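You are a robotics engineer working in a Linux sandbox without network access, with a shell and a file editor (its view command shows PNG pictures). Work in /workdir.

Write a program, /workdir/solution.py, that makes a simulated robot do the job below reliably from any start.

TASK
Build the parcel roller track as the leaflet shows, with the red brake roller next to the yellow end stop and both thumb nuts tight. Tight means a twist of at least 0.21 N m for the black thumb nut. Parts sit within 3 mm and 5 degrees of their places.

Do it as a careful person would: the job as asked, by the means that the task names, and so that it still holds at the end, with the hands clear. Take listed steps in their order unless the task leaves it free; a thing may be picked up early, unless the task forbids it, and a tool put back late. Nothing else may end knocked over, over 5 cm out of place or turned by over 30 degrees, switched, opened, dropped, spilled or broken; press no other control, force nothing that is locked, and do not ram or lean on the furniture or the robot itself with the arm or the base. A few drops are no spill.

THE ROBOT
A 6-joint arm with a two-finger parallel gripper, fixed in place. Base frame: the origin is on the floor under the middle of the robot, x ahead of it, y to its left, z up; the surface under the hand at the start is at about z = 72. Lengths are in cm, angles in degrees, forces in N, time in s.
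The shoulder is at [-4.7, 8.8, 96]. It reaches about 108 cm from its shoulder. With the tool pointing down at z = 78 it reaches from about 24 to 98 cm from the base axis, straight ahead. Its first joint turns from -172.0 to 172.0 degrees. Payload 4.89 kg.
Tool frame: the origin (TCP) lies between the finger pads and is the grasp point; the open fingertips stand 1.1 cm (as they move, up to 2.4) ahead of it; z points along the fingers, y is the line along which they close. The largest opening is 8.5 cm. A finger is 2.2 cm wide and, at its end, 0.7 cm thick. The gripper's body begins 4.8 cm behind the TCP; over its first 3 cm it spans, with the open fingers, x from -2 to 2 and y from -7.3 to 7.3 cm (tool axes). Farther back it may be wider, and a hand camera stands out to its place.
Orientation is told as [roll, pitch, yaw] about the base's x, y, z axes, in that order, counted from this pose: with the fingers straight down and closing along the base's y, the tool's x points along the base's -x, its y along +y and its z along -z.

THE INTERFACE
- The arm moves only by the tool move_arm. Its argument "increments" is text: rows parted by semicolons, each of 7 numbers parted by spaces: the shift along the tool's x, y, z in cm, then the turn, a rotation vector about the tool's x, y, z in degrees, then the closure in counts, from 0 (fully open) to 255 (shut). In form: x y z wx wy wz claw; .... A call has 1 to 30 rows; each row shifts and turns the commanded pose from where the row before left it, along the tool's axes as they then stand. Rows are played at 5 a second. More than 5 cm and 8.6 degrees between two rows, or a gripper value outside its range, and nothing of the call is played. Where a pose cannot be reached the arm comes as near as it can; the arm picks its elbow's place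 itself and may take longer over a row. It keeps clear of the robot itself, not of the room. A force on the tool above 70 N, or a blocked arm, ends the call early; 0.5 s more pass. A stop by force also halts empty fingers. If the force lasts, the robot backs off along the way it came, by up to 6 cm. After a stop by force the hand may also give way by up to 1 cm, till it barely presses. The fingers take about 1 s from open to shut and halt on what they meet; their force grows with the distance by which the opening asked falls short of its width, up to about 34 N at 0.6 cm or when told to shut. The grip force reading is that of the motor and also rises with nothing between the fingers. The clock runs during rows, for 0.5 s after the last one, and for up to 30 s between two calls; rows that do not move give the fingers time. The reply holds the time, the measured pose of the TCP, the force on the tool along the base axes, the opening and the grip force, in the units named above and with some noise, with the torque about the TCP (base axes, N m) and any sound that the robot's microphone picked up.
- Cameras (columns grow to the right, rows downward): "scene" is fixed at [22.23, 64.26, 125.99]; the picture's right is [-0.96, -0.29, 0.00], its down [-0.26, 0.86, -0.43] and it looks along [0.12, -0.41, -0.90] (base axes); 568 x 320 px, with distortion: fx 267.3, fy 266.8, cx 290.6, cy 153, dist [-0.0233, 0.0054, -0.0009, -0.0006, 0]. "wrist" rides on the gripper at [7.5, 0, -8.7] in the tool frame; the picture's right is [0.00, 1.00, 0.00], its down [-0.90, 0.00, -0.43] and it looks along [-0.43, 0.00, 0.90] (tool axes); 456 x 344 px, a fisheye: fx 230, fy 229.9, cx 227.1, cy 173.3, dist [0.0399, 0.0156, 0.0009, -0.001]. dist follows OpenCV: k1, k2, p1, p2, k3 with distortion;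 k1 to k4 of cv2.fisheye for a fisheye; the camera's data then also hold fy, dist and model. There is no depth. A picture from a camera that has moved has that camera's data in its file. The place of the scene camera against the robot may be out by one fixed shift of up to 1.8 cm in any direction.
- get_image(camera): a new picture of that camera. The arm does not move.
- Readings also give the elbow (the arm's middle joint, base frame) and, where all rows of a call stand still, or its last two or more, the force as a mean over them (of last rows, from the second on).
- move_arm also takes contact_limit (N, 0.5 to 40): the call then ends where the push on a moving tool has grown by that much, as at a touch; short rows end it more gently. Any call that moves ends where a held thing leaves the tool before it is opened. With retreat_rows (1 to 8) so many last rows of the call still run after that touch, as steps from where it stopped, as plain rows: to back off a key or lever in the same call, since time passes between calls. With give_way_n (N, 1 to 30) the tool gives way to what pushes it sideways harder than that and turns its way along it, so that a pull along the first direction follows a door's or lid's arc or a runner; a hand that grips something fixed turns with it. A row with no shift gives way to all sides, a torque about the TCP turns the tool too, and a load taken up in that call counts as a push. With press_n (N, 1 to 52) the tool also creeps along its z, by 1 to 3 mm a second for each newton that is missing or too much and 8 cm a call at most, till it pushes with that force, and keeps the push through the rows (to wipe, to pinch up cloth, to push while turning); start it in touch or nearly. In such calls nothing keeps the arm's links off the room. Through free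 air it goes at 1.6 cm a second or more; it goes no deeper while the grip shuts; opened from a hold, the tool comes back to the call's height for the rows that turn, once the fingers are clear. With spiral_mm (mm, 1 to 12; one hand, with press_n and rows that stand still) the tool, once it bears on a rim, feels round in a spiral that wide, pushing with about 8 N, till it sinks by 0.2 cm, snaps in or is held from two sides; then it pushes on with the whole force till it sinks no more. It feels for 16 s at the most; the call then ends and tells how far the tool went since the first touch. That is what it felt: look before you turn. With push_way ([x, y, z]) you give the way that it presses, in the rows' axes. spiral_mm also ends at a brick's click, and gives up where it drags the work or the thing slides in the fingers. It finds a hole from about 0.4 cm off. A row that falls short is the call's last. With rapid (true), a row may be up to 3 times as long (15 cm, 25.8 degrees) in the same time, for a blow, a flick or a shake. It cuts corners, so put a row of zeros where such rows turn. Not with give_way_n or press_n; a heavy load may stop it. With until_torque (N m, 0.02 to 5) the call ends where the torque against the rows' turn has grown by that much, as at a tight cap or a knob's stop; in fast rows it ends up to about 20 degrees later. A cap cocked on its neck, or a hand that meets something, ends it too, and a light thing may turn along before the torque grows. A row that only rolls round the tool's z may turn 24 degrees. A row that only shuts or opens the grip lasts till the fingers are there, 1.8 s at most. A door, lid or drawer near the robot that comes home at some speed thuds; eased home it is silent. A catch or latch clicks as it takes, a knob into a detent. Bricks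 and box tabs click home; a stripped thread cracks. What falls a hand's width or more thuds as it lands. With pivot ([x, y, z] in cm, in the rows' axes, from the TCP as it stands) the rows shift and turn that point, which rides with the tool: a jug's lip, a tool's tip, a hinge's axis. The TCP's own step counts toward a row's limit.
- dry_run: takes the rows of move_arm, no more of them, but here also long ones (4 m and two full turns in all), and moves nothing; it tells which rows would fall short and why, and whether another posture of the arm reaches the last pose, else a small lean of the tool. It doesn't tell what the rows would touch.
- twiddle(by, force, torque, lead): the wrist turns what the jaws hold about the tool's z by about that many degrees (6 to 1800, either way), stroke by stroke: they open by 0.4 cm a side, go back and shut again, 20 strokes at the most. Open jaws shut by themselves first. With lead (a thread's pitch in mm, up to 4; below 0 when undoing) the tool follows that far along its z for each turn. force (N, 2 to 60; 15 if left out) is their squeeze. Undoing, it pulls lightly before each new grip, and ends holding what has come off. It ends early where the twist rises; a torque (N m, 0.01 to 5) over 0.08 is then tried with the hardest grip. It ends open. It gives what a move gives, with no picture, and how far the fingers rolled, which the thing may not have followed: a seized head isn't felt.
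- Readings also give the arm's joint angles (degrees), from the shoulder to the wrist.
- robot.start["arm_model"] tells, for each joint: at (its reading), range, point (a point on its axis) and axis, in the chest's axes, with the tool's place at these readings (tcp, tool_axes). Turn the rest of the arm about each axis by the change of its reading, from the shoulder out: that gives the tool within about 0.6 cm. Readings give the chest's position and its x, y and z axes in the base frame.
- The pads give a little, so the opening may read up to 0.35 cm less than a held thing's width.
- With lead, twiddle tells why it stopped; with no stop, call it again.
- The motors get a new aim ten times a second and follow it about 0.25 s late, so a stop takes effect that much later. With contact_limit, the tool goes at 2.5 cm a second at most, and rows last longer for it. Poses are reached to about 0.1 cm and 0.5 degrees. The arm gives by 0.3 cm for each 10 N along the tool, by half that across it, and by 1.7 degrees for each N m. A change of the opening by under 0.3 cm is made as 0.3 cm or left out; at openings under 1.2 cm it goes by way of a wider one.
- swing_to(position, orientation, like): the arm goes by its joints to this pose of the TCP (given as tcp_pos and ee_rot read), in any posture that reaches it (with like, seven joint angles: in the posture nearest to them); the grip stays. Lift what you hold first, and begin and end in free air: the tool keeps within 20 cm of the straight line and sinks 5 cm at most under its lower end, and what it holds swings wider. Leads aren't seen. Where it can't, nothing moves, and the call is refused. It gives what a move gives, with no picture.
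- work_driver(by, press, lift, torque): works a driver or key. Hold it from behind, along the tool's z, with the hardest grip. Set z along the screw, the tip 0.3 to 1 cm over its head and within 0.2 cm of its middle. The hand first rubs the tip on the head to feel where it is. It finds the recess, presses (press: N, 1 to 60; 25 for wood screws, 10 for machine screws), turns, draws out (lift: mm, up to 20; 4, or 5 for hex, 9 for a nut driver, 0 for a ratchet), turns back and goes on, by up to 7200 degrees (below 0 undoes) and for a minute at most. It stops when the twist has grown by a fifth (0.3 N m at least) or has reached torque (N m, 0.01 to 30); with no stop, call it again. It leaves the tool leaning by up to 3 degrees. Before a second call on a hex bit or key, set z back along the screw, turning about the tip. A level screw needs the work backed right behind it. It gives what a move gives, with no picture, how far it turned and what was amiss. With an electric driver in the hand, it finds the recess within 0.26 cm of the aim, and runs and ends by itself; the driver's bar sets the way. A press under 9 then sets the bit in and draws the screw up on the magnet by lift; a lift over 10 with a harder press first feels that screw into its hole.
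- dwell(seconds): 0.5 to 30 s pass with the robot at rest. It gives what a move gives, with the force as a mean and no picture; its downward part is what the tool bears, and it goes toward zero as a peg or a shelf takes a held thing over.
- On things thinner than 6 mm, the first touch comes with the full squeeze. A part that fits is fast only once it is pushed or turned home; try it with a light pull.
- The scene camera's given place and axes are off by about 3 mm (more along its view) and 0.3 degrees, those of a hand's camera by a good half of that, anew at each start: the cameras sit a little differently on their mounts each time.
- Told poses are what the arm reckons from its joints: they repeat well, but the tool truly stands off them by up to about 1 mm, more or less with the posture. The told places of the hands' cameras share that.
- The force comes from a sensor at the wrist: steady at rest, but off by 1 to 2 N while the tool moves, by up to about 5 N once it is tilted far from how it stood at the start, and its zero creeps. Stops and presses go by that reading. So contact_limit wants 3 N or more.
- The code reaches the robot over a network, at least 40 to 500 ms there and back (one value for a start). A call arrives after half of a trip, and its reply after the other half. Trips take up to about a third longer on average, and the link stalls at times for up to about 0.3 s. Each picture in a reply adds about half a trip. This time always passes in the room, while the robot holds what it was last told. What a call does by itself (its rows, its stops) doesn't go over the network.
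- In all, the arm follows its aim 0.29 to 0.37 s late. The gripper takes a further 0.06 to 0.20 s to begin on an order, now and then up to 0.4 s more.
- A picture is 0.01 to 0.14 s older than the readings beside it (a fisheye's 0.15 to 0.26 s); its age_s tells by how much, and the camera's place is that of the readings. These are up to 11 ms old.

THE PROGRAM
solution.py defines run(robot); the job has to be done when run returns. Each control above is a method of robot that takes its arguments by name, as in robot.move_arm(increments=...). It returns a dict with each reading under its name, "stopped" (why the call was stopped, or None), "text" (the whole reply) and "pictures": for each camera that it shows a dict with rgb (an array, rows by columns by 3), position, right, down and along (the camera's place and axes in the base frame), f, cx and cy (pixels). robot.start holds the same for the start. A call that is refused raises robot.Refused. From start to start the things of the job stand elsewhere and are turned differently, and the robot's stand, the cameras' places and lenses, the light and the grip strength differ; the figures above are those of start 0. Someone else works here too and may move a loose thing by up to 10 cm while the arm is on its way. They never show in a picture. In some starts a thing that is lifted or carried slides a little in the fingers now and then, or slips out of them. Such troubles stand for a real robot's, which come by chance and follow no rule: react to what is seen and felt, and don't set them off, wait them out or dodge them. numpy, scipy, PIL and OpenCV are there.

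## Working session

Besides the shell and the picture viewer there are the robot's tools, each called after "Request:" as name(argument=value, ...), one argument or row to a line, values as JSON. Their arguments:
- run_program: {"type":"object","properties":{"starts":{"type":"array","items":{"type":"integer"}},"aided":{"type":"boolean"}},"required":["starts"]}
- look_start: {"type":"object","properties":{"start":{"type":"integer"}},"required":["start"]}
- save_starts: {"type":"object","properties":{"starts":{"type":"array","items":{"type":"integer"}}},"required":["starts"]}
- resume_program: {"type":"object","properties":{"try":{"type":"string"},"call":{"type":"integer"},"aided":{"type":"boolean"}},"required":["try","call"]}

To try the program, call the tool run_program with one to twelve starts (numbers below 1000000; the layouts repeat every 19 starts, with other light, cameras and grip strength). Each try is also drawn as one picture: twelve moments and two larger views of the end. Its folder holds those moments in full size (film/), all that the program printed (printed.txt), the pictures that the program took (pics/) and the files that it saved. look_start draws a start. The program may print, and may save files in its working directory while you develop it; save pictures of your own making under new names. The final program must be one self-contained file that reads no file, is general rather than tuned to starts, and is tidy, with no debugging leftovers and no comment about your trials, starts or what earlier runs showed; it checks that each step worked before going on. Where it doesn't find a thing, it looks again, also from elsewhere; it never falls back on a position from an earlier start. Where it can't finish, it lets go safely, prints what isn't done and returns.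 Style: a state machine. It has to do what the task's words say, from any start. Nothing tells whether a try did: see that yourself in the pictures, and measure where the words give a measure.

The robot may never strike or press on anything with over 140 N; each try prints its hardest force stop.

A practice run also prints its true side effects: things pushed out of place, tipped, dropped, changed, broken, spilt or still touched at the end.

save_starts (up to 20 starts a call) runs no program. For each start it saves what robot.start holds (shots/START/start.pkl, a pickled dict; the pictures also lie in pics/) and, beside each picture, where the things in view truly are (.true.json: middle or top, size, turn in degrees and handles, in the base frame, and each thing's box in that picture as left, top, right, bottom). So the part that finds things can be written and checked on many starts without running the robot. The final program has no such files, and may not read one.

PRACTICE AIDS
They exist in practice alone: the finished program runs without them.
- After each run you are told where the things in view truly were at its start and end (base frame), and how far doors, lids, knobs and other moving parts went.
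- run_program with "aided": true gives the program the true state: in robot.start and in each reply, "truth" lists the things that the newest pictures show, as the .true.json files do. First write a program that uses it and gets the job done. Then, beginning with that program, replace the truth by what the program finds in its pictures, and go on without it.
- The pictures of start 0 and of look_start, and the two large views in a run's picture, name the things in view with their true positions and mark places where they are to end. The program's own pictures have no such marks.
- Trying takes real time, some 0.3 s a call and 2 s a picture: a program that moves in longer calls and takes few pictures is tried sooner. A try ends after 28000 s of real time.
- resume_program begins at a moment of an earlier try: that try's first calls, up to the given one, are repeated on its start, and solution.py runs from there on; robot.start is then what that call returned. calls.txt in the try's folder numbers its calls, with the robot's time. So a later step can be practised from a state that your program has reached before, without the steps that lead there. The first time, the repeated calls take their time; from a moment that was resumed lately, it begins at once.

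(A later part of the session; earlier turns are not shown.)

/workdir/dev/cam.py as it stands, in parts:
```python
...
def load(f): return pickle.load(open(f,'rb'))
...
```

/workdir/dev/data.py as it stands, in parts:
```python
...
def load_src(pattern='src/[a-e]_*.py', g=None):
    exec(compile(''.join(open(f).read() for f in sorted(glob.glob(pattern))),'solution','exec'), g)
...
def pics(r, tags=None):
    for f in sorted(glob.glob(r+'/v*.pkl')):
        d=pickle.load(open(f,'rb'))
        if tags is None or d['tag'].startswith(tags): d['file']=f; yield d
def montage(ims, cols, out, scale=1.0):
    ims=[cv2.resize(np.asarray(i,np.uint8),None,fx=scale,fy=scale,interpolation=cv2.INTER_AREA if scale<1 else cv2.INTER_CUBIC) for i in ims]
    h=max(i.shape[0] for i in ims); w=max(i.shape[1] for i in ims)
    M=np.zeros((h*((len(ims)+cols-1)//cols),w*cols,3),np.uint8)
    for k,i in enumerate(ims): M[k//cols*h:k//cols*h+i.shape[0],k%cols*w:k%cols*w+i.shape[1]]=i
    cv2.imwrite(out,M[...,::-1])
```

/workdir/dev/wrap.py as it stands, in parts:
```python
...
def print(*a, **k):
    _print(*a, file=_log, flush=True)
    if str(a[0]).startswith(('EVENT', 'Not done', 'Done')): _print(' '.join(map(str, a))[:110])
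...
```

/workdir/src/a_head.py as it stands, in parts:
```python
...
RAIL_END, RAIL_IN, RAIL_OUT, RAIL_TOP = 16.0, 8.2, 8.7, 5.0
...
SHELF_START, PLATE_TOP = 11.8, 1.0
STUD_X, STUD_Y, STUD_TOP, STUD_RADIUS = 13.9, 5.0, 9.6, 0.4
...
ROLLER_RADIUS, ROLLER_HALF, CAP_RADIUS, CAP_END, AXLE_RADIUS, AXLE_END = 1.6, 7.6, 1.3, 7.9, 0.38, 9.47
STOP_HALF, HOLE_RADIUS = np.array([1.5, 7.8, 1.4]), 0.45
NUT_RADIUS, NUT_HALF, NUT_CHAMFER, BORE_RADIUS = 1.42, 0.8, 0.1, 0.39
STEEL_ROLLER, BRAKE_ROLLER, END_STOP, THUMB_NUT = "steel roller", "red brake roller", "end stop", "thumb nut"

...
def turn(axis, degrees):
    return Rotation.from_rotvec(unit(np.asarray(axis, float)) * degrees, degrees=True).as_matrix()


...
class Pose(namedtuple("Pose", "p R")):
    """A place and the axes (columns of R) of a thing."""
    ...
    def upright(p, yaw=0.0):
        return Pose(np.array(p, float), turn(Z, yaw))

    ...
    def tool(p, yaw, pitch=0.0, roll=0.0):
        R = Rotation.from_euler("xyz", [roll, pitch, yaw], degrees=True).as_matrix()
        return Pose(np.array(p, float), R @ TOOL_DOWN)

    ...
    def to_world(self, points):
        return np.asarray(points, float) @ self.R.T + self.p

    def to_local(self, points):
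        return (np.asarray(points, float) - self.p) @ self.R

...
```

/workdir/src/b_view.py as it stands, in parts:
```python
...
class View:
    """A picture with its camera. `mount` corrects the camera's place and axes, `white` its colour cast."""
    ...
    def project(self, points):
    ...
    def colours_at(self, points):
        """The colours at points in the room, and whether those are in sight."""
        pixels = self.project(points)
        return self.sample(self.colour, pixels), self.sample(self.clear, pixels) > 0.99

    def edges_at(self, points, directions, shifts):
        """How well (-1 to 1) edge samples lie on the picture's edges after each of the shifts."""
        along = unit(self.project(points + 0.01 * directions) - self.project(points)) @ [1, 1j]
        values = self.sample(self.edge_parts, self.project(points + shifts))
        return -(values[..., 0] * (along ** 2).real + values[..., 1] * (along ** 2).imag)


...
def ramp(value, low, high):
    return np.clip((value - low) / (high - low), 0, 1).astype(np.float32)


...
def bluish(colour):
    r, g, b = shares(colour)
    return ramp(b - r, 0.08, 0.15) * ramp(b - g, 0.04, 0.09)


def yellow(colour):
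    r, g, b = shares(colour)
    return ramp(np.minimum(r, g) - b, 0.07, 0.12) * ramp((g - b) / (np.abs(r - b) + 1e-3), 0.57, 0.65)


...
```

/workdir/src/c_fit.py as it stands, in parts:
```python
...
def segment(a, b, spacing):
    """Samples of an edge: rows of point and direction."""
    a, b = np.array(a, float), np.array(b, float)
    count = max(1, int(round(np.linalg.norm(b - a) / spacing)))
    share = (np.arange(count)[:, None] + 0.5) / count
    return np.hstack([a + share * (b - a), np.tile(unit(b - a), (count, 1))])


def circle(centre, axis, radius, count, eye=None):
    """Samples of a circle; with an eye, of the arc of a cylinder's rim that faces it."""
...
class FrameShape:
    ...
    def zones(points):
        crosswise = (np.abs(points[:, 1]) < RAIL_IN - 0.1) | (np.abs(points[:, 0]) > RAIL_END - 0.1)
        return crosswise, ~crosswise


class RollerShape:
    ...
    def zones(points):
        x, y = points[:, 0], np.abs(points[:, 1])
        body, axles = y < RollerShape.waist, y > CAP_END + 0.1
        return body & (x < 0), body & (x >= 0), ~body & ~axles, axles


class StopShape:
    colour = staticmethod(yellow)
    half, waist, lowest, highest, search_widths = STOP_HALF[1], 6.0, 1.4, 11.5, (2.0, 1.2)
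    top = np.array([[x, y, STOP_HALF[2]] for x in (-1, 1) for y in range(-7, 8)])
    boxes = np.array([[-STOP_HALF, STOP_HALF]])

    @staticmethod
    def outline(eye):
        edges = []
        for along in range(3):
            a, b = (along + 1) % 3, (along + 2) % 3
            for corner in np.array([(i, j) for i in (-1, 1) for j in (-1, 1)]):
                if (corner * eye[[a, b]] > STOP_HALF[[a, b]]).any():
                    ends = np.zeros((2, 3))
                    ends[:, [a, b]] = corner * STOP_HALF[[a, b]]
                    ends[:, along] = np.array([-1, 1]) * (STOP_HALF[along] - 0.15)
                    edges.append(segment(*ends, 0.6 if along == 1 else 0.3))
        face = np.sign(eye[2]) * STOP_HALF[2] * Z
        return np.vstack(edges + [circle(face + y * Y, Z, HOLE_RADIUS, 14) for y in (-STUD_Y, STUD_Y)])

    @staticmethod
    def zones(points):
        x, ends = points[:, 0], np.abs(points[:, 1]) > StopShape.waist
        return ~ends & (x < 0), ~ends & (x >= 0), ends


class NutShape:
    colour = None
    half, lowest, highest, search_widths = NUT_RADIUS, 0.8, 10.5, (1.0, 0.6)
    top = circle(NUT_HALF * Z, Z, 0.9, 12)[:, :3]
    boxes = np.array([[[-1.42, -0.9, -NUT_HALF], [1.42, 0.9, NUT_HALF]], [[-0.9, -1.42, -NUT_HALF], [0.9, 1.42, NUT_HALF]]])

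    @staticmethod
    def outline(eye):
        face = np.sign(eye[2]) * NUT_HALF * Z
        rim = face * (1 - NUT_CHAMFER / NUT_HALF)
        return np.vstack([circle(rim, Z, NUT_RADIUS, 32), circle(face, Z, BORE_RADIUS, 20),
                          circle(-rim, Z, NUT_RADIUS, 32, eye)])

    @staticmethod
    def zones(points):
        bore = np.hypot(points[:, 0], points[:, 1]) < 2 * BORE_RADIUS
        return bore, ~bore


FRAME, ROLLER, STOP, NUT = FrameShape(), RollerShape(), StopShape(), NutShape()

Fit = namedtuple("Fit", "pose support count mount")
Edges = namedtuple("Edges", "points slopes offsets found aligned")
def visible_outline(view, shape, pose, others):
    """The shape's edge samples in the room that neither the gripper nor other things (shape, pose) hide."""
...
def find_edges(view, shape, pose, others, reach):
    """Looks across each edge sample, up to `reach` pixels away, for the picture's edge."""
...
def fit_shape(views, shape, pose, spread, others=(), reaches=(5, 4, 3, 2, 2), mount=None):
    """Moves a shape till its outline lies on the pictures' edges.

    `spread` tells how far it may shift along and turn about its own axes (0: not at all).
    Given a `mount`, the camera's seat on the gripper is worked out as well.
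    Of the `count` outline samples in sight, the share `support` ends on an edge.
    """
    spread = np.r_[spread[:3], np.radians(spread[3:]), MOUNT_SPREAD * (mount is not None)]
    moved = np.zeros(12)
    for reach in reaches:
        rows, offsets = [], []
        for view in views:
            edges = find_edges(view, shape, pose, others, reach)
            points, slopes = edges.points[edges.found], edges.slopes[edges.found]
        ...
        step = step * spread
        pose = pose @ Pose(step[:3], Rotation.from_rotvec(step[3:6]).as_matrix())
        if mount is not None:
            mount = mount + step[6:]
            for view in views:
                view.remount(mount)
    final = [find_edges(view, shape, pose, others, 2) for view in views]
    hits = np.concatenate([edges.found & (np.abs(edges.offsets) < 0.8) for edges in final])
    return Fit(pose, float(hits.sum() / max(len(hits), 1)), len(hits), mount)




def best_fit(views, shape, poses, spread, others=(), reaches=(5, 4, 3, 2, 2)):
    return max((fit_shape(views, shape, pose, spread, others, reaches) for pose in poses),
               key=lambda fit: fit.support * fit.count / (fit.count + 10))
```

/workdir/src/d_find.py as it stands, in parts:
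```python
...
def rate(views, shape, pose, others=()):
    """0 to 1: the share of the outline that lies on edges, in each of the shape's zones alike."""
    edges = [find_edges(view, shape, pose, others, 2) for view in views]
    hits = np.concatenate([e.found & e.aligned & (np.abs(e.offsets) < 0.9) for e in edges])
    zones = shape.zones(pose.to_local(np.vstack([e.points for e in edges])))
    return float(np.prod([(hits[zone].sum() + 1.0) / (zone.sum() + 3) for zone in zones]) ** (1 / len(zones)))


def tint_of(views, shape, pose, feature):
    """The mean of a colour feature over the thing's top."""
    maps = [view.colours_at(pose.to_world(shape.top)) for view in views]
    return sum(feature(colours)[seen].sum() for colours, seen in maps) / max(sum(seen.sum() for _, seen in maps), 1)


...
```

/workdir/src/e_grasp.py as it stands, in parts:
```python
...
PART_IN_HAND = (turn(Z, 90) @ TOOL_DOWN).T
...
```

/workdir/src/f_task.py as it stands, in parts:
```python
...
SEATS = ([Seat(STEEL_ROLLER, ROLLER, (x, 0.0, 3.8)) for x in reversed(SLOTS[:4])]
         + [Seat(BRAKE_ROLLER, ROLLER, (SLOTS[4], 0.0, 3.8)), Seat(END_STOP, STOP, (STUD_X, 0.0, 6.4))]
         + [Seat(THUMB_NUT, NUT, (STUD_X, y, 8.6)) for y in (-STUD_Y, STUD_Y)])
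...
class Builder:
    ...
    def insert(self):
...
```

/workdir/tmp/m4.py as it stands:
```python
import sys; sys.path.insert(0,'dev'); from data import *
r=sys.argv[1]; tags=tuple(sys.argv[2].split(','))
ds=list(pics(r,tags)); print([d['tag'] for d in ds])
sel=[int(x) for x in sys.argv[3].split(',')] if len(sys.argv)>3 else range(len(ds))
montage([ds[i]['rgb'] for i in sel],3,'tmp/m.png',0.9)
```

```bash
cd /workdir; cat > tmp/i2.py <<'E'
import sys; sys.path.insert(0,'dev'); from data import *
load_src('src/[a-f]_*.py', globals())
ims=[]
for r in sys.argv[1:]:
  for d in list(pics(r,('CHECK thumb','TIGHTEN')))[:4]:
    v=View(d,d['reading']['width'],d['mount'],d['white'])
    frame=Pose(*d['frame'])
    t=min([t for t in d['truth'] if t['name'].endswith('nut')],key=lambda t:np.linalg.norm(t['centre']-v.eye))
    seat=SEATS[6]
    others=[(s.shape,frame@Pose.upright(s.place)) for s in SEATS[:6]]
    pose=Pose.upright(t['centre'])
    pose=fit_shape([v],NUT,pose,(.3,.3,.1,0,0,0),others,reaches=(4,3,2,2)).pose
    print(d['file'],d['tag'],frame.to_local(t['centre']).round(2),frame.to_local(pose.p).round(2),'%.2f %.2f'%(rate([v],NUT,pose,others), tint_of([v],NUT,pose,tinted)))
    e=find_edges(v,NUT,pose,others,2)
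    im=cv2.resize(d['rgb'],None,fx=3,fy=3,interpolation=cv2.INTER_CUBIC)
    for p,f,a,o in zip(v.project(e.points),e.found,e.aligned,e.offsets):
        cv2.circle(im,tuple(int(x) for x in (p+0.5)*3),1,(0,255,0) if f and a and abs(o)<.9 else (255,0,0),-1)
    c=(v.project(pose.p)*3).astype(int)
    ims.append(im[max(c[1]-150,0):c[1]+150,c[0]-180:c[0]+180])
montage(ims,4,'tmp/m.png',1)
E
python3 tmp/i2.py runs/015_start103 runs/015_start106;  grep -v '^   \[' runs/015_start103/log.txt | grep -A28 'STATE INSERT end' | cut -c1-120
```

```text
runs/015_start103/v172.pkl CHECK thumb nut [13.86 -5.16  9.26] [13.87 -4.97  9.25] 0.78 0.00
runs/015_start103/v174.pkl TIGHTEN thumb nut [13.86 -5.15  9.26] [13.85 -4.92  9.25] 0.74 0.00
runs/015_start103/v183.pkl TIGHTEN thumb nut [13.86 -5.18  9.26] [13.85 -4.97  9.26] 0.72 0.00
runs/015_start103/v192.pkl TIGHTEN thumb nut [13.86 -5.18  9.26] [13.87 -4.98  9.26] 0.78 0.00
runs/015_start106/v213.pkl CHECK thumb nut [13.92 -5.06  9.48] [13.82 -5.08  9.46] 0.63 0.00
runs/015_start106/v215.pkl TIGHTEN thumb nut [14.   -5.04  9.48] [13.93 -5.09  9.48] 0.64 0.00
runs/015_start106/v225.pkl TIGHTEN thumb nut [13.94 -5.05  8.78] [13.83 -5.15  8.78] 0.52 0.00
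runs/015_start106/v234.pkl TIGHTEN thumb nut [13.92 -5.06  8.78] [13.85 -5.13  8.77] 0.47 0.00
STATE INSERT end stop (13.9, 0.0, 6.4)
  hold 0.91 end s [ 0.07 -0.    1.28] pitch 0.2 err[0.  0.1 0. ]
  track 0.62 0.64 [34.24 68.01 72.04] 3.09
  gap 2.59
  gap 2.57
  gap -0.05
  gap -0.05
STATE CHECK end stop (13.9, 0.0, 6.4)
  track 0.56 0.60 [34.29 68.02 72.04] 3.09
  seen end s 0.74 [13.87  0.04  6.47] y1 t0 err[0.  0.1 0.1]
STATE CHOOSE end stop (13.9, 0.0, 6.4)
STATE FIND_PART thumb nut (13.9, -5.0, 8.6)
  track 0.70 0.70 [34.29 68.02 72.04] 3.09
  FOUND 
      thumb 0.81 [29.58 -4.03  1.32] y-3 t0 err[0.1 0.1 0.2] 
      thumb 0.74 [30.3   3.91  1.41] y-3 t0 err[0.  0.1 0.2]
  grasp (array([ 0.  , -0.  ,  1.75]), array([ 0., -0., 50.]), 4.6)
  close thumb 0.75 [29.6  -3.99  1.18] y-3 t2 err[0.1 0.1 0. ]
STATE PICK thumb nut (13.9, -5.0, 8.6)
  grasp (array([ 0.  , -0.  ,  1.75]), array([ 0., -2., 50.]), 4.6)
  grip 0.67 2.83
STATE CARRY thumb nut (13.9, -5.0, 8.6)
STATE INSERT thumb nut (13.9, -5.0, 8.6)
  hold 0.72 thumb [-0.03 -0.    1.85] pitch 1.4 err[ 0.   0.2 -0. ]
  track 0.54 0.65 [34.29 68.03 72.04] 3.0
  gap 0.62
  gap 0.62
  gap 0.62
  gap 0.62
```

View /workdir/tmp/m.png

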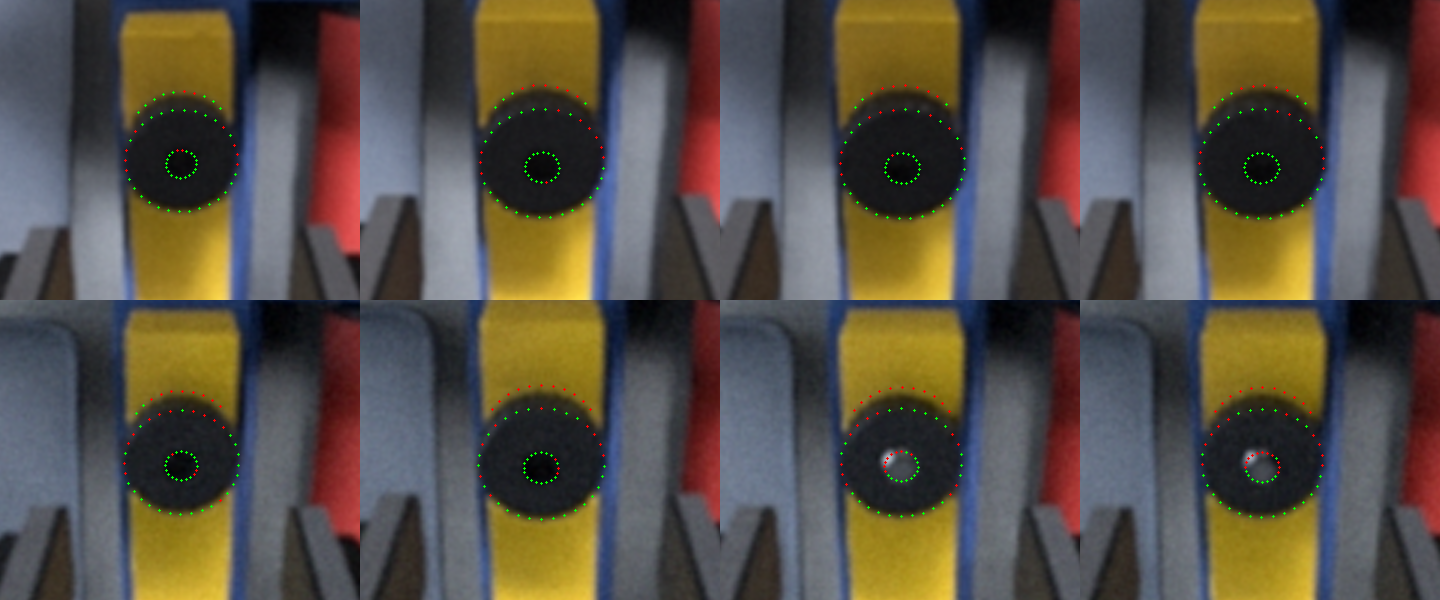

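```bash
cd /workdir && grep -v '^   \[' runs/015_start103/log.txt | grep -E 'CAL|track|STATE (CHECK|INSERT|TIGH)|seen' | cut -c1-110 | awk '/^STATE/{printf "%s ", $2 " " $3; next} {print}' | head -50; echo;  grep -v '^   \[' runs/015_start106/log.txt | grep -E 'CAL|frames|track|STATE (CHECK|INSERT|TIGH)|seen|hold|gap' | uniq | cut -c1-110 | awk '/^STATE/{printf "%s ", $2 " " $3; next} {print}' | head -60
```

```text
CALIBRATE None CAL [34.24 68.02 72.04] 3.0 (array([ 0.08,  0.04, -0.03]), array([0.02, 0.09, 0.15]))
  track 0.82 0.82 [34.24 68.02 72.04] 3.0
INSERT steel   track 0.87 0.87 [34.23 67.99 72.04] 2.97
CHECK steel   track 0.79 0.79 [34.23 68.02 72.04] 2.97
  seen steel 0.66 [2.43 0.05 3.82] y-0 t0 err[0.1 0.1 0.1]
  track 0.80 0.80 [34.23 68.02 72.04] 2.97
INSERT steel   track 0.82 0.82 [34.22 67.99 72.04] 3.01
CHECK steel   track 0.78 0.78 [34.21 67.99 72.04] 2.99
  seen steel 0.63 [-2.78  0.06  3.83] y0 t0 err[0.  0.1 0.1]
  track 0.81 0.81 [34.21 67.99 72.04] 2.99
INSERT steel   track 0.86 0.86 [34.21 68.   72.04] 3.01
CHECK steel   track 0.77 0.77 [34.22 68.   72.04] 3.03
  seen steel 0.65 [-8.04  0.01  3.84] y-0 t0 err[-0.   0.1  0.1]
  track 0.75 0.75 [34.22 68.   72.04] 3.03
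INSERT steel   track 0.76 0.76 [34.21 67.98 72.04] 3.08
CHECK steel   track 0.48 0.48 [34.25 67.99 72.04] 3.02
  seen steel 0.70 [-13.29   0.06   3.82] y0 t0 err[-0.   0.   0.1]
  track 0.69 0.69 [34.25 67.99 72.04] 3.02
INSERT red   track 0.85 0.85 [34.23 67.98 72.04] 2.93
CHECK red   track 0.77 0.77 [34.26 68.02 72.04] 2.95
  seen red b 0.77 [7.6  0.04 3.87] y-0 t0 err[0.1 0.1 0.1]
  track 0.77 0.77 [34.26 68.02 72.04] 2.95
INSERT end   track 0.62 0.64 [34.24 68.01 72.04] 3.09
CHECK end   track 0.56 0.60 [34.29 68.02 72.04] 3.09
  seen end s 0.74 [13.87  0.04  6.47] y1 t0 err[0.  0.1 0.1]
  track 0.70 0.70 [34.29 68.02 72.04] 3.09
INSERT thumb   track 0.54 0.65 [34.29 68.03 72.04] 3.0
CHECK thumb   track 0.57 0.65 [34.29 68.01 72.04] 3.03
  seen thumb 0.73 [13.88 -4.98  9.25] y0 t0 err[ 0.   0.2 -0. ]
TIGHTEN thumb   track 0.52 0.62 [34.61 68.03 72.04] 3.17
EVENT unseen thumb 0.10 [13.9  -5.01  9.23] y0 t0 err[ 0.4  0.2 -0. ]
  track 0.67 0.67 [34.29 68.04 72.04] 2.99
TIGHTEN thumb   track 0.48 0.60 [34.58 68.02 72.04] 3.15
EVENT unseen thumb 0.22 [13.92 -5.    9.23] y0 t0 err[ 0.4  0.2 -0. ]
  track 0.67 0.67 [34.29 68.04 72.04] 3.01
TIGHTEN thumb   track 0.44 0.59 [34.61 68.01 72.04] 3.14
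EVENT unseen thumb 0.23 [13.91 -5.    8.55] y0 t0 err[ 0.4  0.2 -0.7]
  track 0.68 0.68 [34.3  68.03 72.04] 2.94
TIGHTEN thumb   track 0.57 0.61 [34.29 68.02 72.04] 3.04
  seen thumb 0.64 [13.87 -4.98  9.31] y0 t0 err[0.  0.2 0.1]
  track 0.52 0.61 [34.6  68.02 72.04] 3.14
EVENT unseen thumb 0.13 [13.89 -5.    9.25] y0 t0 err[0.3 0.2 0.7]
  track 0.71 0.71 [34.28 68.02 72.04] 3.01
TIGHTEN thumb   track 0.47 0.60 [34.62 68.03 72.04] 3.14
EVENT unseen thumb 0.16 [13.88 -5.    8.58] y0 t0 err[0.4 0.2 0. ]

  frames [0.44 0.71 0.13 0.71]
CALIBRATE None CAL [37.89 56.01 71.82] 0.44 (array([ 0.13,  0.1 , -0.18]), array([-0.1 ,  0.15, -0.28]))
  track 0.80 0.80 [37.89 56.01 71.82] 0.44
INSERT steel   hold 0.78 steel [0.06 0.   1.51] pitch 0.6 err[-0.1 -0.  -0.9]
  track 0.81 0.81 [37.91 55.98 71.82] 0.41
  gap -0.62
CHECK steel   track 0.80 0.80 [37.89 56.   71.82] 0.45
  seen steel 0.62 [2.44 0.04 3.8 ] y-0 t0 err[-0.1 -0.  -0.2]
  track 0.82 0.82 [37.89 56.   71.82] 0.45
  track 0.78 0.78 [37.89 56.   71.82] 0.45
INSERT steel   hold 0.81 steel [0.38 0.   0.94] pitch 4.0 err[-0.  -0.5 -0.3]
  track 0.88 0.88 [37.87 56.   71.82] 0.47
  gap 1.60
  hold 0.86 steel [-0.03 -0.    0.66] pitch 0.6 err[-0.1 -0.1 -0.1]
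  gap 1.91
INSERT steel   hold 0.81 steel [-0.04  0.    0.72] pitch 0.7 err[-0.1 -0.  -0.2]
  track 0.84 0.84 [37.87 56.   71.82] 0.48
  gap 0.06
CHECK steel   track 0.79 0.79 [37.9  55.98 71.82] 0.45
  seen steel 0.62 [-2.78 -0.02  3.79] y0 t0 err[-0.1 -0.1 -0.2]
  track 0.83 0.83 [37.9  55.98 71.82] 0.45
INSERT steel   hold 0.87 steel [ 0.44 -0.    0.82] pitch 1.1 err[-0.1 -0.5 -0. ]
  track 0.87 0.87 [37.9  55.99 71.82] 0.42
  gap 2.42
  hold 0.89 steel [ 0.01 -0.    0.86] pitch 1.2 err[-0.1 -0.1 -0.1]
  gap 2.39
INSERT steel   hold 0.82 steel [ 0.05 -0.    0.85] pitch 1.7 err[-0.  -0.1 -0.2]
  track 0.86 0.86 [37.9  55.99 71.82] 0.43
  gap 0.11
CHECK steel   track 0.77 0.77 [37.9  56.02 71.82] 0.46
  seen steel 0.65 [-8.02 -0.01  3.83] y-0 t0 err[-0.1 -0.1 -0.2]
  track 0.73 0.73 [37.9  56.02 71.82] 0.46
INSERT steel   hold 0.81 steel [0.36 0.   0.82] pitch 0.6 err[-0.1 -0.4 -0.1]
  track 0.47 0.47 [37.92 56.03 71.82] 0.28
  gap 2.41
  hold 0.90 steel [0.03 0.   0.67] pitch 3.0 err[-0.1 -0.   0.1]
  gap 2.56
INSERT steel   hold 0.83 steel [ 0.08 -0.    0.86] pitch 0.2 err[-0.  -0.1 -0.2]
  track 0.51 0.51 [37.88 56.   71.82] 0.42
  gap 0.05
CHECK steel   track 0.46 0.46 [37.93 56.01 71.82] 0.36
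  seen steel 0.68 [-13.2    0.05   3.83] y0 t0 err[-0.1 -0.  -0.1]
  track 0.39 0.67 [37.93 56.01 71.82] 0.36
INSERT red   hold 0.86 red b [ 0.35 -0.    0.84] pitch 0.9 err[-0.1 -0.4 -0.2]
  track 0.80 0.80 [37.95 55.99 71.82] 0.41
  gap 2.38
  hold 0.83 red b [-0.08 -0.    0.6 ] pitch 2.5 err[-0.1  0.1  0. ]
  gap 2.63
INSERT red   hold 0.86 red b [-0.01 -0.    0.83] pitch 0.9 err[-0.1 -0.1 -0.2]
  track 0.79 0.79 [37.93 56.   71.82] 0.4
  gap 0.10
CHECK red   track 0.74 0.74 [37.92 55.98 71.82] 0.5
  seen red b 0.80 [7.58 0.13 3.82] y-0 t0 err[-0.1 -0.  -0.2]
  track 0.74 0.74 [37.92 55.98 71.82] 0.5
INSERT end   hold 0.98 end s [ 0.06 -0.    1.3 ] pitch 0.4 err[-0.  -0.1 -0.2]
  track 0.42 0.43 [37.83 55.98 71.82] 0.53
  gap 2.65
  gap 0.55
  gap -0.05
CHECK end   track 0.68 0.68 [37.95 55.96 71.82] 0.42
```

```bash
cd /workdir && cat > tmp/i3.py <<'E'
import sys; sys.path.insert(0,'dev'); from data import *
load_src('src/[a-f]_*.py', globals())
ims=[]
r=sys.argv[1]
for d in [list(pics(r,('INSERT','PICK')))[int(i)] for i in sys.argv[2].split(',')]:
    v=View(d,d['reading']['width'],d['mount'],d['white'])
    rd=d['reading']; tool=Pose.tool(rd['tcp_pos'],rd['ee_rot'][2],rd['ee_rot'][1],rd['ee_rot'][0])
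    t=min([t for t in d['truth'] if t['name'].endswith('roller')],key=lambda t:np.linalg.norm(t['centre']-tool.p))
    print(d['file'],d['tag'],'truth',tool.to_local(t['centre']).round(2),t['tilt'])
    for x in (0,0.4):
        held=Pose(np.array([x,0,0.8]),PART_IN_HAND)
        fit=fit_shape([v],ROLLER,tool@held,(0.05,0.4,0.4,1.5,0,0.3))
        pose=fit.pose
        print('   ',tool.to_local(pose.p).round(2),'%.2f %d rate %.2f'%(fit.support,fit.count,rate([v],ROLLER,pose)))
        e=find_edges(v,ROLLER,pose,(),2)
        im=cv2.resize(d['rgb'],None,fx=3,fy=3,interpolation=cv2.INTER_CUBIC)
        for p,f,a,o in zip(v.project(e.points),e.found,e.aligned,e.offsets):
            cv2.circle(im,tuple(int(x) for x in (p+0.5)*3),1,(0,255,0) if f and a and abs(o)<.9 else (255,0,0),-1)
        ims.append(im[0:900,684-150:684+150])
montage(ims,6,'tmp/m.png',0.85)
E
grep -n -A22 'STATE PICK steel roller (-8' runs/015_start106/log.txt | cut -c1-170; python3 tmp/i3.py runs/015_start106 7,8,10
```

```text
182:STATE PICK steel roller (-8.0, 0.0, 3.8)
183-  grasp (array([-0. ,  0. ,  0.8]), array([10., -1., 85.]), 4.6)
184-   [91] move t=174.8 [5.4, 61.47, 79.34] [10.1, -0.7, 84.5] F[-0.3, -0.39, 0.75] T[0.05, -0.08, 0.0] w4.6 {'contact_limit': 12} 
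185-   [92] move t=177.5 [4.76, 61.6, 75.45] [10.1, -0.7, 84.5] F[0.38, 0.7, 1.52] T[0.01, -0.01, 0.03] w4.6 {'contact_limit': 6} 
186-   [93] move t=178.4 [4.76, 61.6, 75.45] [10.1, -0.7, 84.5] F[0.33, 0.86, 1.73] T[0.02, 0.05, 0.04] w4.6  
187-   [94] pic PICK steel roller
188-   [95] move t=180.1 [4.78, 61.6, 75.53] [9.9, -0.7, 84.5] F[1.53, -0.77, 3.02] T[-0.35, 0.0, 0.03] w3.17  
189-  grip 0.73 3.17
190-STATE CARRY steel roller (-8.0, 0.0, 3.8)
191-   [96] move t=181.8 [4.74, 61.64, 77.94] [9.9, -0.7, 84.5] F[0.2, 0.1, -1.8] T[-0.03, 0.0, 0.0] w3.17 {'contact_limit': 20} 
192-   [97] move t=185.7 [29.9, 56.04, 81.27] [-0.2, -0.1, 90.7] F[-0.06, 0.33, -2.27] T[-0.03, -0.06, 0.01] w3.17  
193-STATE INSERT steel roller (-8.0, 0.0, 3.8)
194-   [98] pic INSERT steel roller
195-  hold 0.87 steel [ 0.44 -0.    0.82] pitch 1.1 err[-0.1 -0.5 -0. ]
196-  track 0.87 0.87 [37.9  55.99 71.82] 0.42
197-   [99] move t=187.7 [29.93, 56.44, 81.31] [0.1, -1.0, 90.7] F[-0.64, -0.1, -2.34] T[0.02, -0.07, 0.0] w3.17  
198-   [100] move t=189.0 [29.91, 56.38, 81.28] [0.1, -1.0, 90.7] F[-0.52, -0.16, -2.57] T[0.07, -0.09, 0.0] w3.17  
199-   [101] move t=191.6 [29.95, 56.33, 78.86] [0.1, -1.0, 90.7] F[0.0, 0.3, -1.7] T[-0.03, -0.02, -0.01] w3.17 {'contact_limit': 5} ["stopped in row 10: the force on th
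200-  gap 2.42
201-  gap 2.42
202-  gap 2.42
203-   [102] pic INSERT steel roller
204-  hold 0.89 steel [ 0.01 -0.    0.86] pitch 1.2 err[-0.1 -0.1 -0.1]
runs/015_start106/v094.pkl PICK steel roller truth [-0.09 -0.05  0.65] 0
    [ 0.03 -0.01  0.75] 0.74 82 rate 0.59
    [ 0.41 -0.    0.79] 0.69 83 rate 0.44
runs/015_start106/v098.pkl INSERT steel roller truth [-0.06 -0.1   0.77] 10
    [ 0.01 -0.01  0.8 ] 0.83 66 rate 0.68
    [ 0.44 -0.01  0.83] 0.83 70 rate 0.71
runs/015_start106/v105.pkl INSERT steel roller truth [-0.03 -0.    0.7 ] 10
    [0.01 0.02 0.91] 0.72 67 rate 0.61
    [0.33 0.   0.8 ] 0.76 68 rate 0.64
```

View /workdir/tmp/m.png

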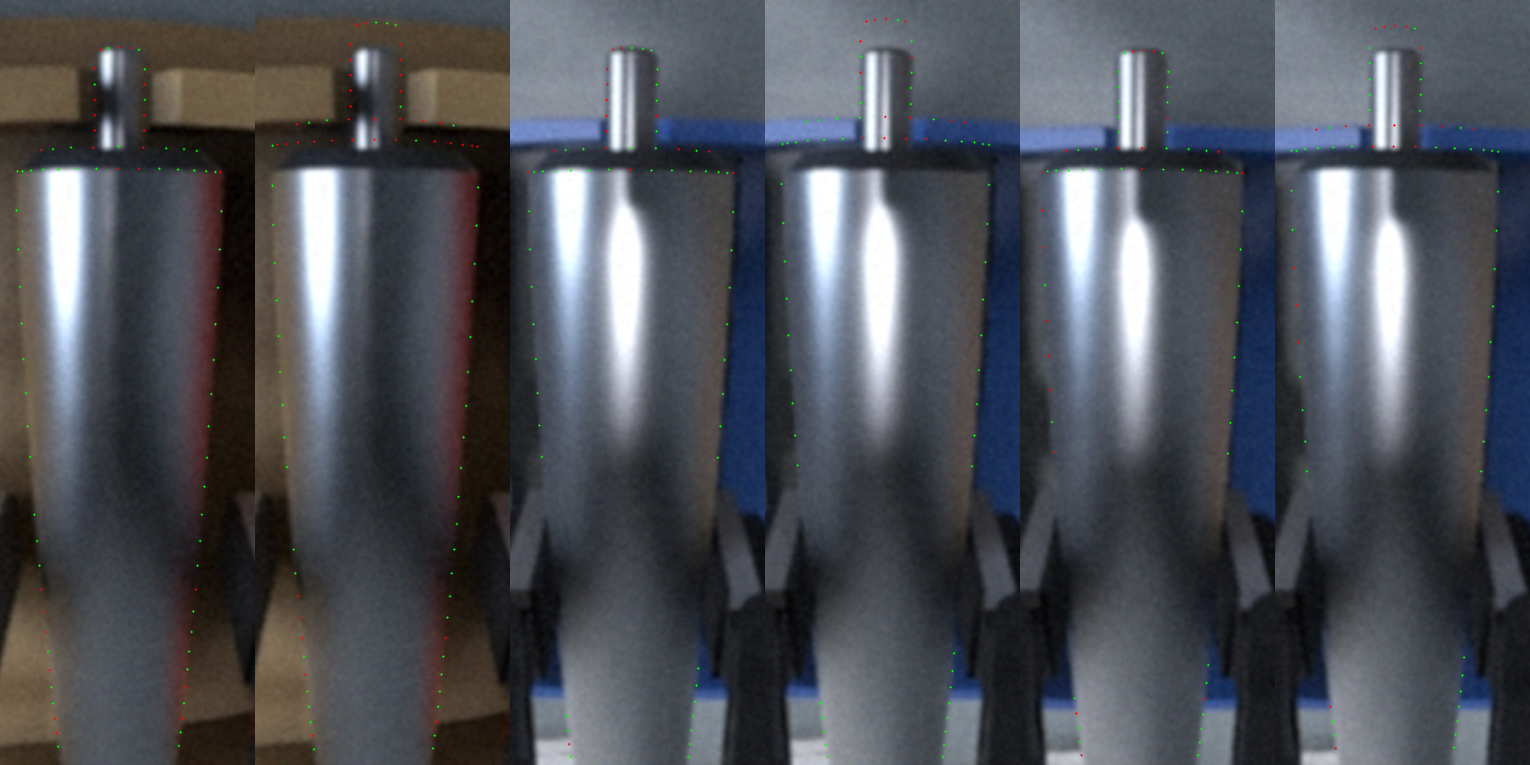

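```bash
cd /workdir && cat > tmp/i4.py <<'E'
import sys; sys.path.insert(0,'dev'); from data import *
load_src('src/[a-f]_*.py', globals())
ims=[]
for f,n in (('runs/015_start103/v174.pkl',7),('runs/015_start103/v172.pkl',7),([d['file'] for d in pics('runs/015_start106',('INSERT end',))][0],5),([d['file'] for d in pics('runs/015_start103',('CHECK steel',))][3],4)):
    d=pickle.load(open(f,'rb'))
    v=View(d,d['reading']['width'],d['mount'],d['white'])
    pose=Pose(*d['frame'])
    others=[(s.shape,pose@Pose.upright(s.place)) for s in SEATS[:n]]
    if n==5:
        rd=d['reading']; tool=Pose.tool(rd['tcp_pos'],rd['ee_rot'][2],rd['ee_rot'][1],rd['ee_rot'][0]); others.append((STOP,tool@Pose(np.array([0,0,1.3]),PART_IN_HAND)))
    e=find_edges(v,FRAME,pose,others,2); print(rate([v],FRAME,pose,others))
    im=cv2.resize(d['rgb'],None,fx=2,fy=2,interpolation=cv2.INTER_CUBIC)
    for p,f,a,o in zip(v.project(e.points),e.found,e.aligned,e.offsets):
        cv2.circle(im,tuple(int(x) for x in (p+0.5)*2),2,(0,255,0) if f and a and abs(o)<.9 else (255,0,255),-1)
    ims.append(im[:540,80:-80])
montage(ims,2,'tmp/m.png',1)
E
python3 tmp/i4.py
```

```text
0.5082528052638952
0.5510750744190865
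0.6113406364191519
0.6007360460751542
```

View /workdir/tmp/m.png

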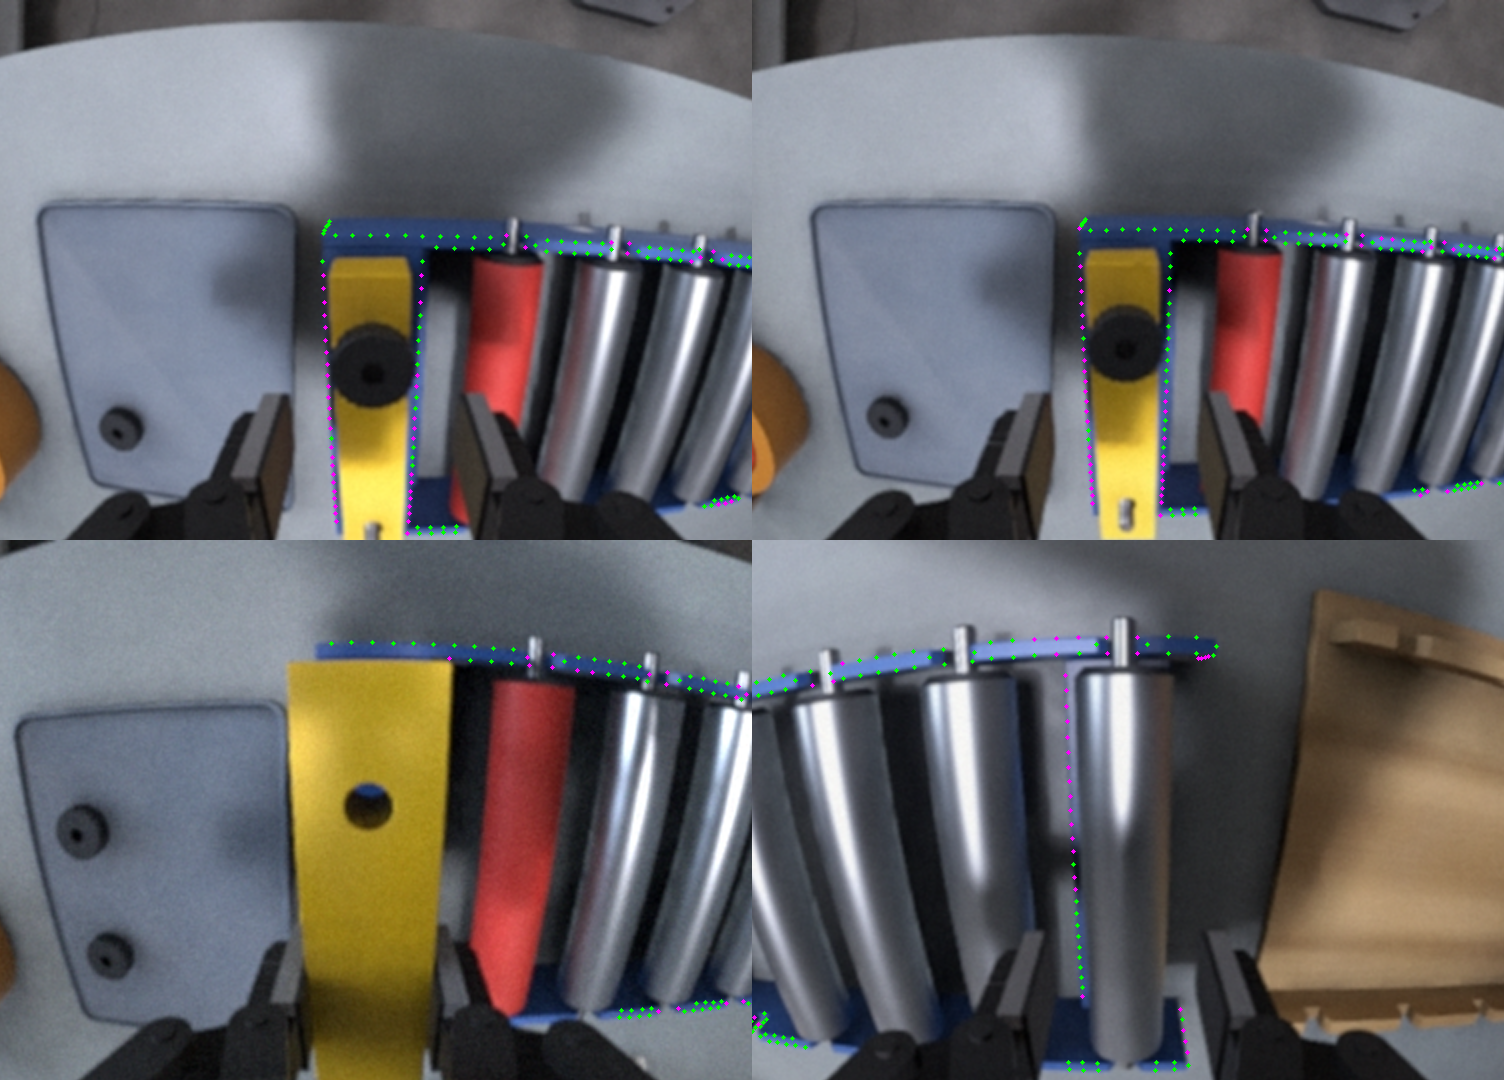

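```bash
cd /workdir && cat > tmp/h2.py <<'E'
import sys; sys.path.insert(0,'dev'); from data import *
load_src('src/[a-f]_*.py', globals())
def capc(view,pose):
    eye=pose.to_local(view.eye); end=np.sign(eye[1])*Y
    tube,cap=(view.colours_at(pose.to_world(circle(y*end,Y,r,24,eye)[:,:3]))[0].max(1).mean() for y,r in ((7.45,1.6),(7.75,1.45)))
    return tube/cap
res=[]
for r in sorted(glob.glob('runs/01[2459]*')+glob.glob('runs/011*')):
  for d in pics(r,('INSERT steel','INSERT red')):
    if d.get('mount') is None: continue
    v=View(d,d['reading']['width'],d['mount'],d['white'])
    rd=d['reading']; tool=Pose.tool(rd['tcp_pos'],rd['ee_rot'][2],rd['ee_rot'][1],rd['ee_rot'][0])
    t=min([t for t in d['truth'] if t['name'].endswith('roller')],key=lambda t:np.linalg.norm(t['centre']-tool.p))
    tr=tool.to_local(t['centre'])
    fits=[]
    for x,z,pitch in product((0,-.3,.3,-.6,.6),(0,.5,-.4),(0,-5,5)):
        f=fit_shape([v],ROLLER,tool@Pose(np.array([tr[0]+x,0,tr[2]+z]),turn(Y,pitch)@PART_IN_HAND),(0.05,0.4,0.4,1.5,0,0.3))
        e=tool.to_local(f.pose.p)-tr
        pts,dirs=visible_outline(v,ROLLER,f.pose,())
        sc=v.edges_at(pts,dirs,np.zeros(3)); zs=ROLLER.zones(f.pose.to_local(pts))
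        fits.append((e[0],e[2],f.support*f.count/(f.count+10),rate([v],ROLLER,f.pose),capc(v,f.pose),np.mean([sc[z].mean() for z in zs if z.any()]),sc.mean()))
    res.append((d['file'],np.array(fits)))
pickle.dump(res,open('tmp/h2.pkl','wb'))
E
OMP_NUM_THREADS=1 python3 tmp/h2.py; cat > tmp/h3.py <<'E'
import pickle, numpy as np
res=pickle.load(open('tmp/h2.pkl','rb')); print(len(res))
rp=lambda v,a,b:np.clip((v-a)/(b-a),0,1)
for name,key in dict(sup=lambda f:f[:,2],rate=lambda f:f[:,3],zs=lambda f:f[:,5],sc=lambda f:f[:,6],supcap=lambda f:f[:,2]*(.5+.5*rp(f[:,4],1,1.6)),ratecap=lambda f:f[:,3]*(.5+.5*rp(f[:,4],1,1.6)),both=lambda f:f[:,2]+f[:,5]).items():
    es=[];mg=[]
    for fn,f in res:
        k=key(f); b=k.argmax(); es.append(f[b,:2])
        good=np.abs(f[:,0])<0.22; bad=np.abs(f[:,0])>0.27
        mg.append((k[good].max()-(k[bad].max() if bad.any() else 0))/k.max())
    es=np.array(es); print(name,'bad',(np.abs(es[:,0])>0.24).sum(),'x std %.3f'%es[:,0].std(),'z std %.2f max %.2f'%(es[:,1].std(),np.abs(es[:,1]).max()),'margins',np.sort(mg)[:6].round(2))
print(np.percentile([f[(np.abs(f[:,0])<.22)][f[np.abs(f[:,0])<.22][:,2].argmax(),4] for _,f in res],[0,5,50,100]).round(2))
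E
python3 tmp/h3.py
```

```text
71
sup bad 5 x std 0.119 z std 0.12 max 0.40 margins [-0.07 -0.03 -0.02 -0.02 -0.01  0.  ]
rate bad 4 x std 0.106 z std 0.12 max 0.63 margins [-0.08 -0.07 -0.04 -0.01  0.01  0.01]
zs bad 0 x std 0.061 z std 0.12 max 0.40 margins [0.03 0.05 0.06 0.07 0.08 0.09]
sc bad 0 x std 0.060 z std 0.11 max 0.40 margins [0.05 0.06 0.06 0.06 0.07 0.08]
supcap bad 0 x std 0.062 z std 0.12 max 0.40 margins [0.08 0.09 0.3  0.3  0.31 0.34]
ratecap bad 0 x std 0.060 z std 0.12 max 0.63 margins [0.14 0.25 0.38 0.39 0.39 0.4 ]
both bad 0 x std 0.061 z std 0.12 max 0.40 margins [0.02 0.03 0.03 0.04 0.04 0.05]
[1.92 2.07 2.5  3.51]
```

```bash
cd /workdir && python3 - <<'E'
import re
def edit(p):
    global s, path
    path=p; s=open(p).read()
def rep(a,b):
    global s
    assert s.count(a)==1,(s.count(a),a)
    s=s.replace(a,b); open(path,'w').write(s)
edit('src/c_fit.py')
a=s.index('class StopShape:'); b=s.index('class NutShape:')
rep(s[a:b],'''class StopShape:
    """The end stop with its holes upright, or tipped on its side."""
    colour = staticmethod(yellow)
    half, waist, lowest, highest, search_widths = STOP_HALF[1], 6.0, 1.4, 11.5, (2.0, 1.2)

    def __init__(self, tipped):
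        self.tipped, self.size = tipped, STOP_HALF[::-1] if tipped else STOP_HALF
        self.top = np.array([[x, y, self.size[2]] for x in (-1, 1) for y in range(-7, 8)])
        self.boxes = np.array([[-self.size, self.size]])
        self.holes = np.vstack([circle([0, y, self.size[2]], Z, HOLE_RADIUS, 14) for y in (-STUD_Y, STUD_Y)])

    def outline(self, eye):
        edges = [] if self.tipped else [self.holes]
        for along in range(3):
            a, b = (along + 1) % 3, (along + 2) % 3
            for corner in np.array([(i, j) for i in (-1, 1) for j in (-1, 1)]):
                if (corner * eye[[a, b]] > self.size[[a, b]]).any():
                    ends = np.zeros((2, 3))
                    ends[:, [a, b]] = corner * self.size[[a, b]]
                    ends[:, along] = np.array([-1, 1]) * (self.size[along] - 0.15)
                    edges.append(segment(*ends, 0.6 if along == 1 else 0.3))
        return np.vstack(edges)

    def zones(self, points):
        x, ends = points[:, 0], np.abs(points[:, 1]) > self.waist
        return ~ends & (x < 0), ~ends & (x >= 0), ends


class FrameWithStopShape(FrameShape):
    """The frame once the end stop is on it, whose edges outshine those of the shelf under it."""

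    def __init__(self):
        super().__init__()
        self.edges = self.edges[(self.edges[:, 0] < SHELF_START - 0.1) | (np.abs(self.edges[:, 1]) > RAIL_IN - 0.1)]
        self.boxes = np.vstack([self.boxes, STOP.boxes + STOP_PLACE])

    @staticmethod
    def colour(colour):
        return np.maximum(bluish(colour), yellow(colour))

    def outline(self, eye):
        return np.vstack([super().outline(eye), STOP.outline(eye - STOP_PLACE) + np.r_[STOP_PLACE, 0, 0, 0]])


''')
rep('''FRAME, ROLLER, STOP, NUT = FrameShape(), RollerShape(), StopShape(), NutShape()
''','''ROLLER, STOP, TIPPED_STOP, NUT = RollerShape(), StopShape(tipped=False), StopShape(tipped=True), NutShape()
FRAME, FRAME_WITH_STOP = FrameShape(), FrameWithStopShape()
''')
a=s.index('\n\n\n\ndef best_fit')
rep(s[a:],'''

def sharpness(views, shape, pose, others=()):
    """The mean strength of the pictures' edges along the outline."""
    outlines = [(view, *visible_outline(view, shape, pose, others)) for view in views]
    values = [view.edges_at(points, directions, 0) for view, points, directions in outlines if len(points)]
    return sum(map(np.sum, values)) / (sum(map(len, values)) + 10)


def cap_contrast(view, pose):
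    """0 to 1: whether the roller's near end shows the black cap beside the brighter tube."""
    eye = pose.to_local(view.eye)
    rings = [circle(y * np.sign(eye[1]) * Y, Y, radius, 24, eye)[:, :3] for y, radius in ((7.45, 1.6), (7.75, 1.45))]
    if not all(map(len, rings)):
        return 0.0
    tube, cap = (view.colours_at(pose.to_world(ring))[0].max(1).mean() + 1 for ring in rings)
    return ramp(tube / cap, 1.0, 1.8)


def best_fit(views, shape, poses, spread, others=(), reaches=(5, 4, 3, 2, 2)):
    """The best of the fits that begin at these poses."""
    def merit(fit):
        caps = np.mean([cap_contrast(view, fit.pose) for view in views]) if shape is ROLLER else 0
        return sharpness(views, shape, fit.pose, others) * (1 + caps)

    return max((fit_shape(views, shape, pose, spread, others, reaches) for pose in poses), key=merit)


''')
rep('"pose support count mount"','"pose support mount"')
rep("Of the `count` outline samples in sight, the share `support` ends on an edge.","Of the outline's samples in sight, the share `support` ends on an edge.")
rep("max(len(hits), 1)), len(hits), mount)","max(len(hits), 1)), mount)")
edit('src/a_head.py')
rep("STOP_HALF, HOLE_RADIUS = np.array([1.5, 7.8, 1.4]), 0.45\n","STOP_HALF, HOLE_RADIUS = np.array([1.5, 7.8, 1.4]), 0.45\nSTOP_PLACE = np.array([STUD_X, 0.0, RAIL_TOP + STOP_HALF[2]])\n")
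E
grep -v '^   \[' runs/015_start107/log.txt | grep -A32 'EVENT CARRY>CHOOSE end' | cut -c1-120; python3 tmp/m4.py runs/015_start107 'FIND_PART end,INSERT end' 3,4,5,6,12,13 >/dev/null
```

```text
EVENT CARRY>CHOOSE end stop stopped in row 12: the held thing left t
STATE CHOOSE end stop (13.9, 0.0, 6.4)
STATE FIND_PART end stop (13.9, 0.0, 6.4)
  track 0.80 0.80 [39.7  67.97 71.91] 6.13
  FOUND 
      end s 0.56 [23.04  0.12  2.19] y22 t2 err[ 0.1  0.2 -0.1]
  FOUND 
      thumb 0.82 [ 29.55 -10.11   1.04] y-6 t0 err[ 0.2  0.1 -0.2] 
      thumb 0.79 [30.38 -2.11  1.12] y-6 t1 err[ 0.1  0.1 -0.2]
  grasp (array([-0. ,  0. ,  1.3]), array([  1.,  -2., 118.]), 4.6)
  close end s 0.37 [23.02  0.07  2.27] y22 t3 err[ 0.1  0.1 -0. ]
STATE PICK end stop (13.9, 0.0, 6.4)
  grasp (array([0. , 0. , 1.3]), array([  0.,  -3., 118.]), 4.6)
  grip 0.52 2.81
STATE CARRY end stop (13.9, 0.0, 6.4)
STATE INSERT end stop (13.9, 0.0, 6.4)
  hold 0.77 end s [0.09 0.   1.99] pitch 1.9 err[-0.  -0.1 -0.7]
  track 0.64 0.64 [39.65 67.96 71.91] 6.23
  gap 4.22
  gap 4.11
  gap 4.00
  hold 0.75 end s [0.08 0.   1.76] pitch 1.6 err[ 0.1 -0.  -0.6]
  gap 4.23
EVENT INSERT>CARRY end stop 
STATE CARRY end stop (13.9, 0.0, 6.4)
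STATE INSERT end stop (13.9, 0.0, 6.4)
  hold 0.72 end s [0.08 0.   1.83] pitch 2.0 err[ 0.   0.  -0.7]
  track 0.53 0.53 [39.6  67.93 71.91] 6.15
  gap 4.18
  gap 4.18
  gap 4.09
  hold 0.80 end s [0.06 0.   1.73] pitch 1.6 err[-0.  -0.  -0.6]
  gap 4.19
```

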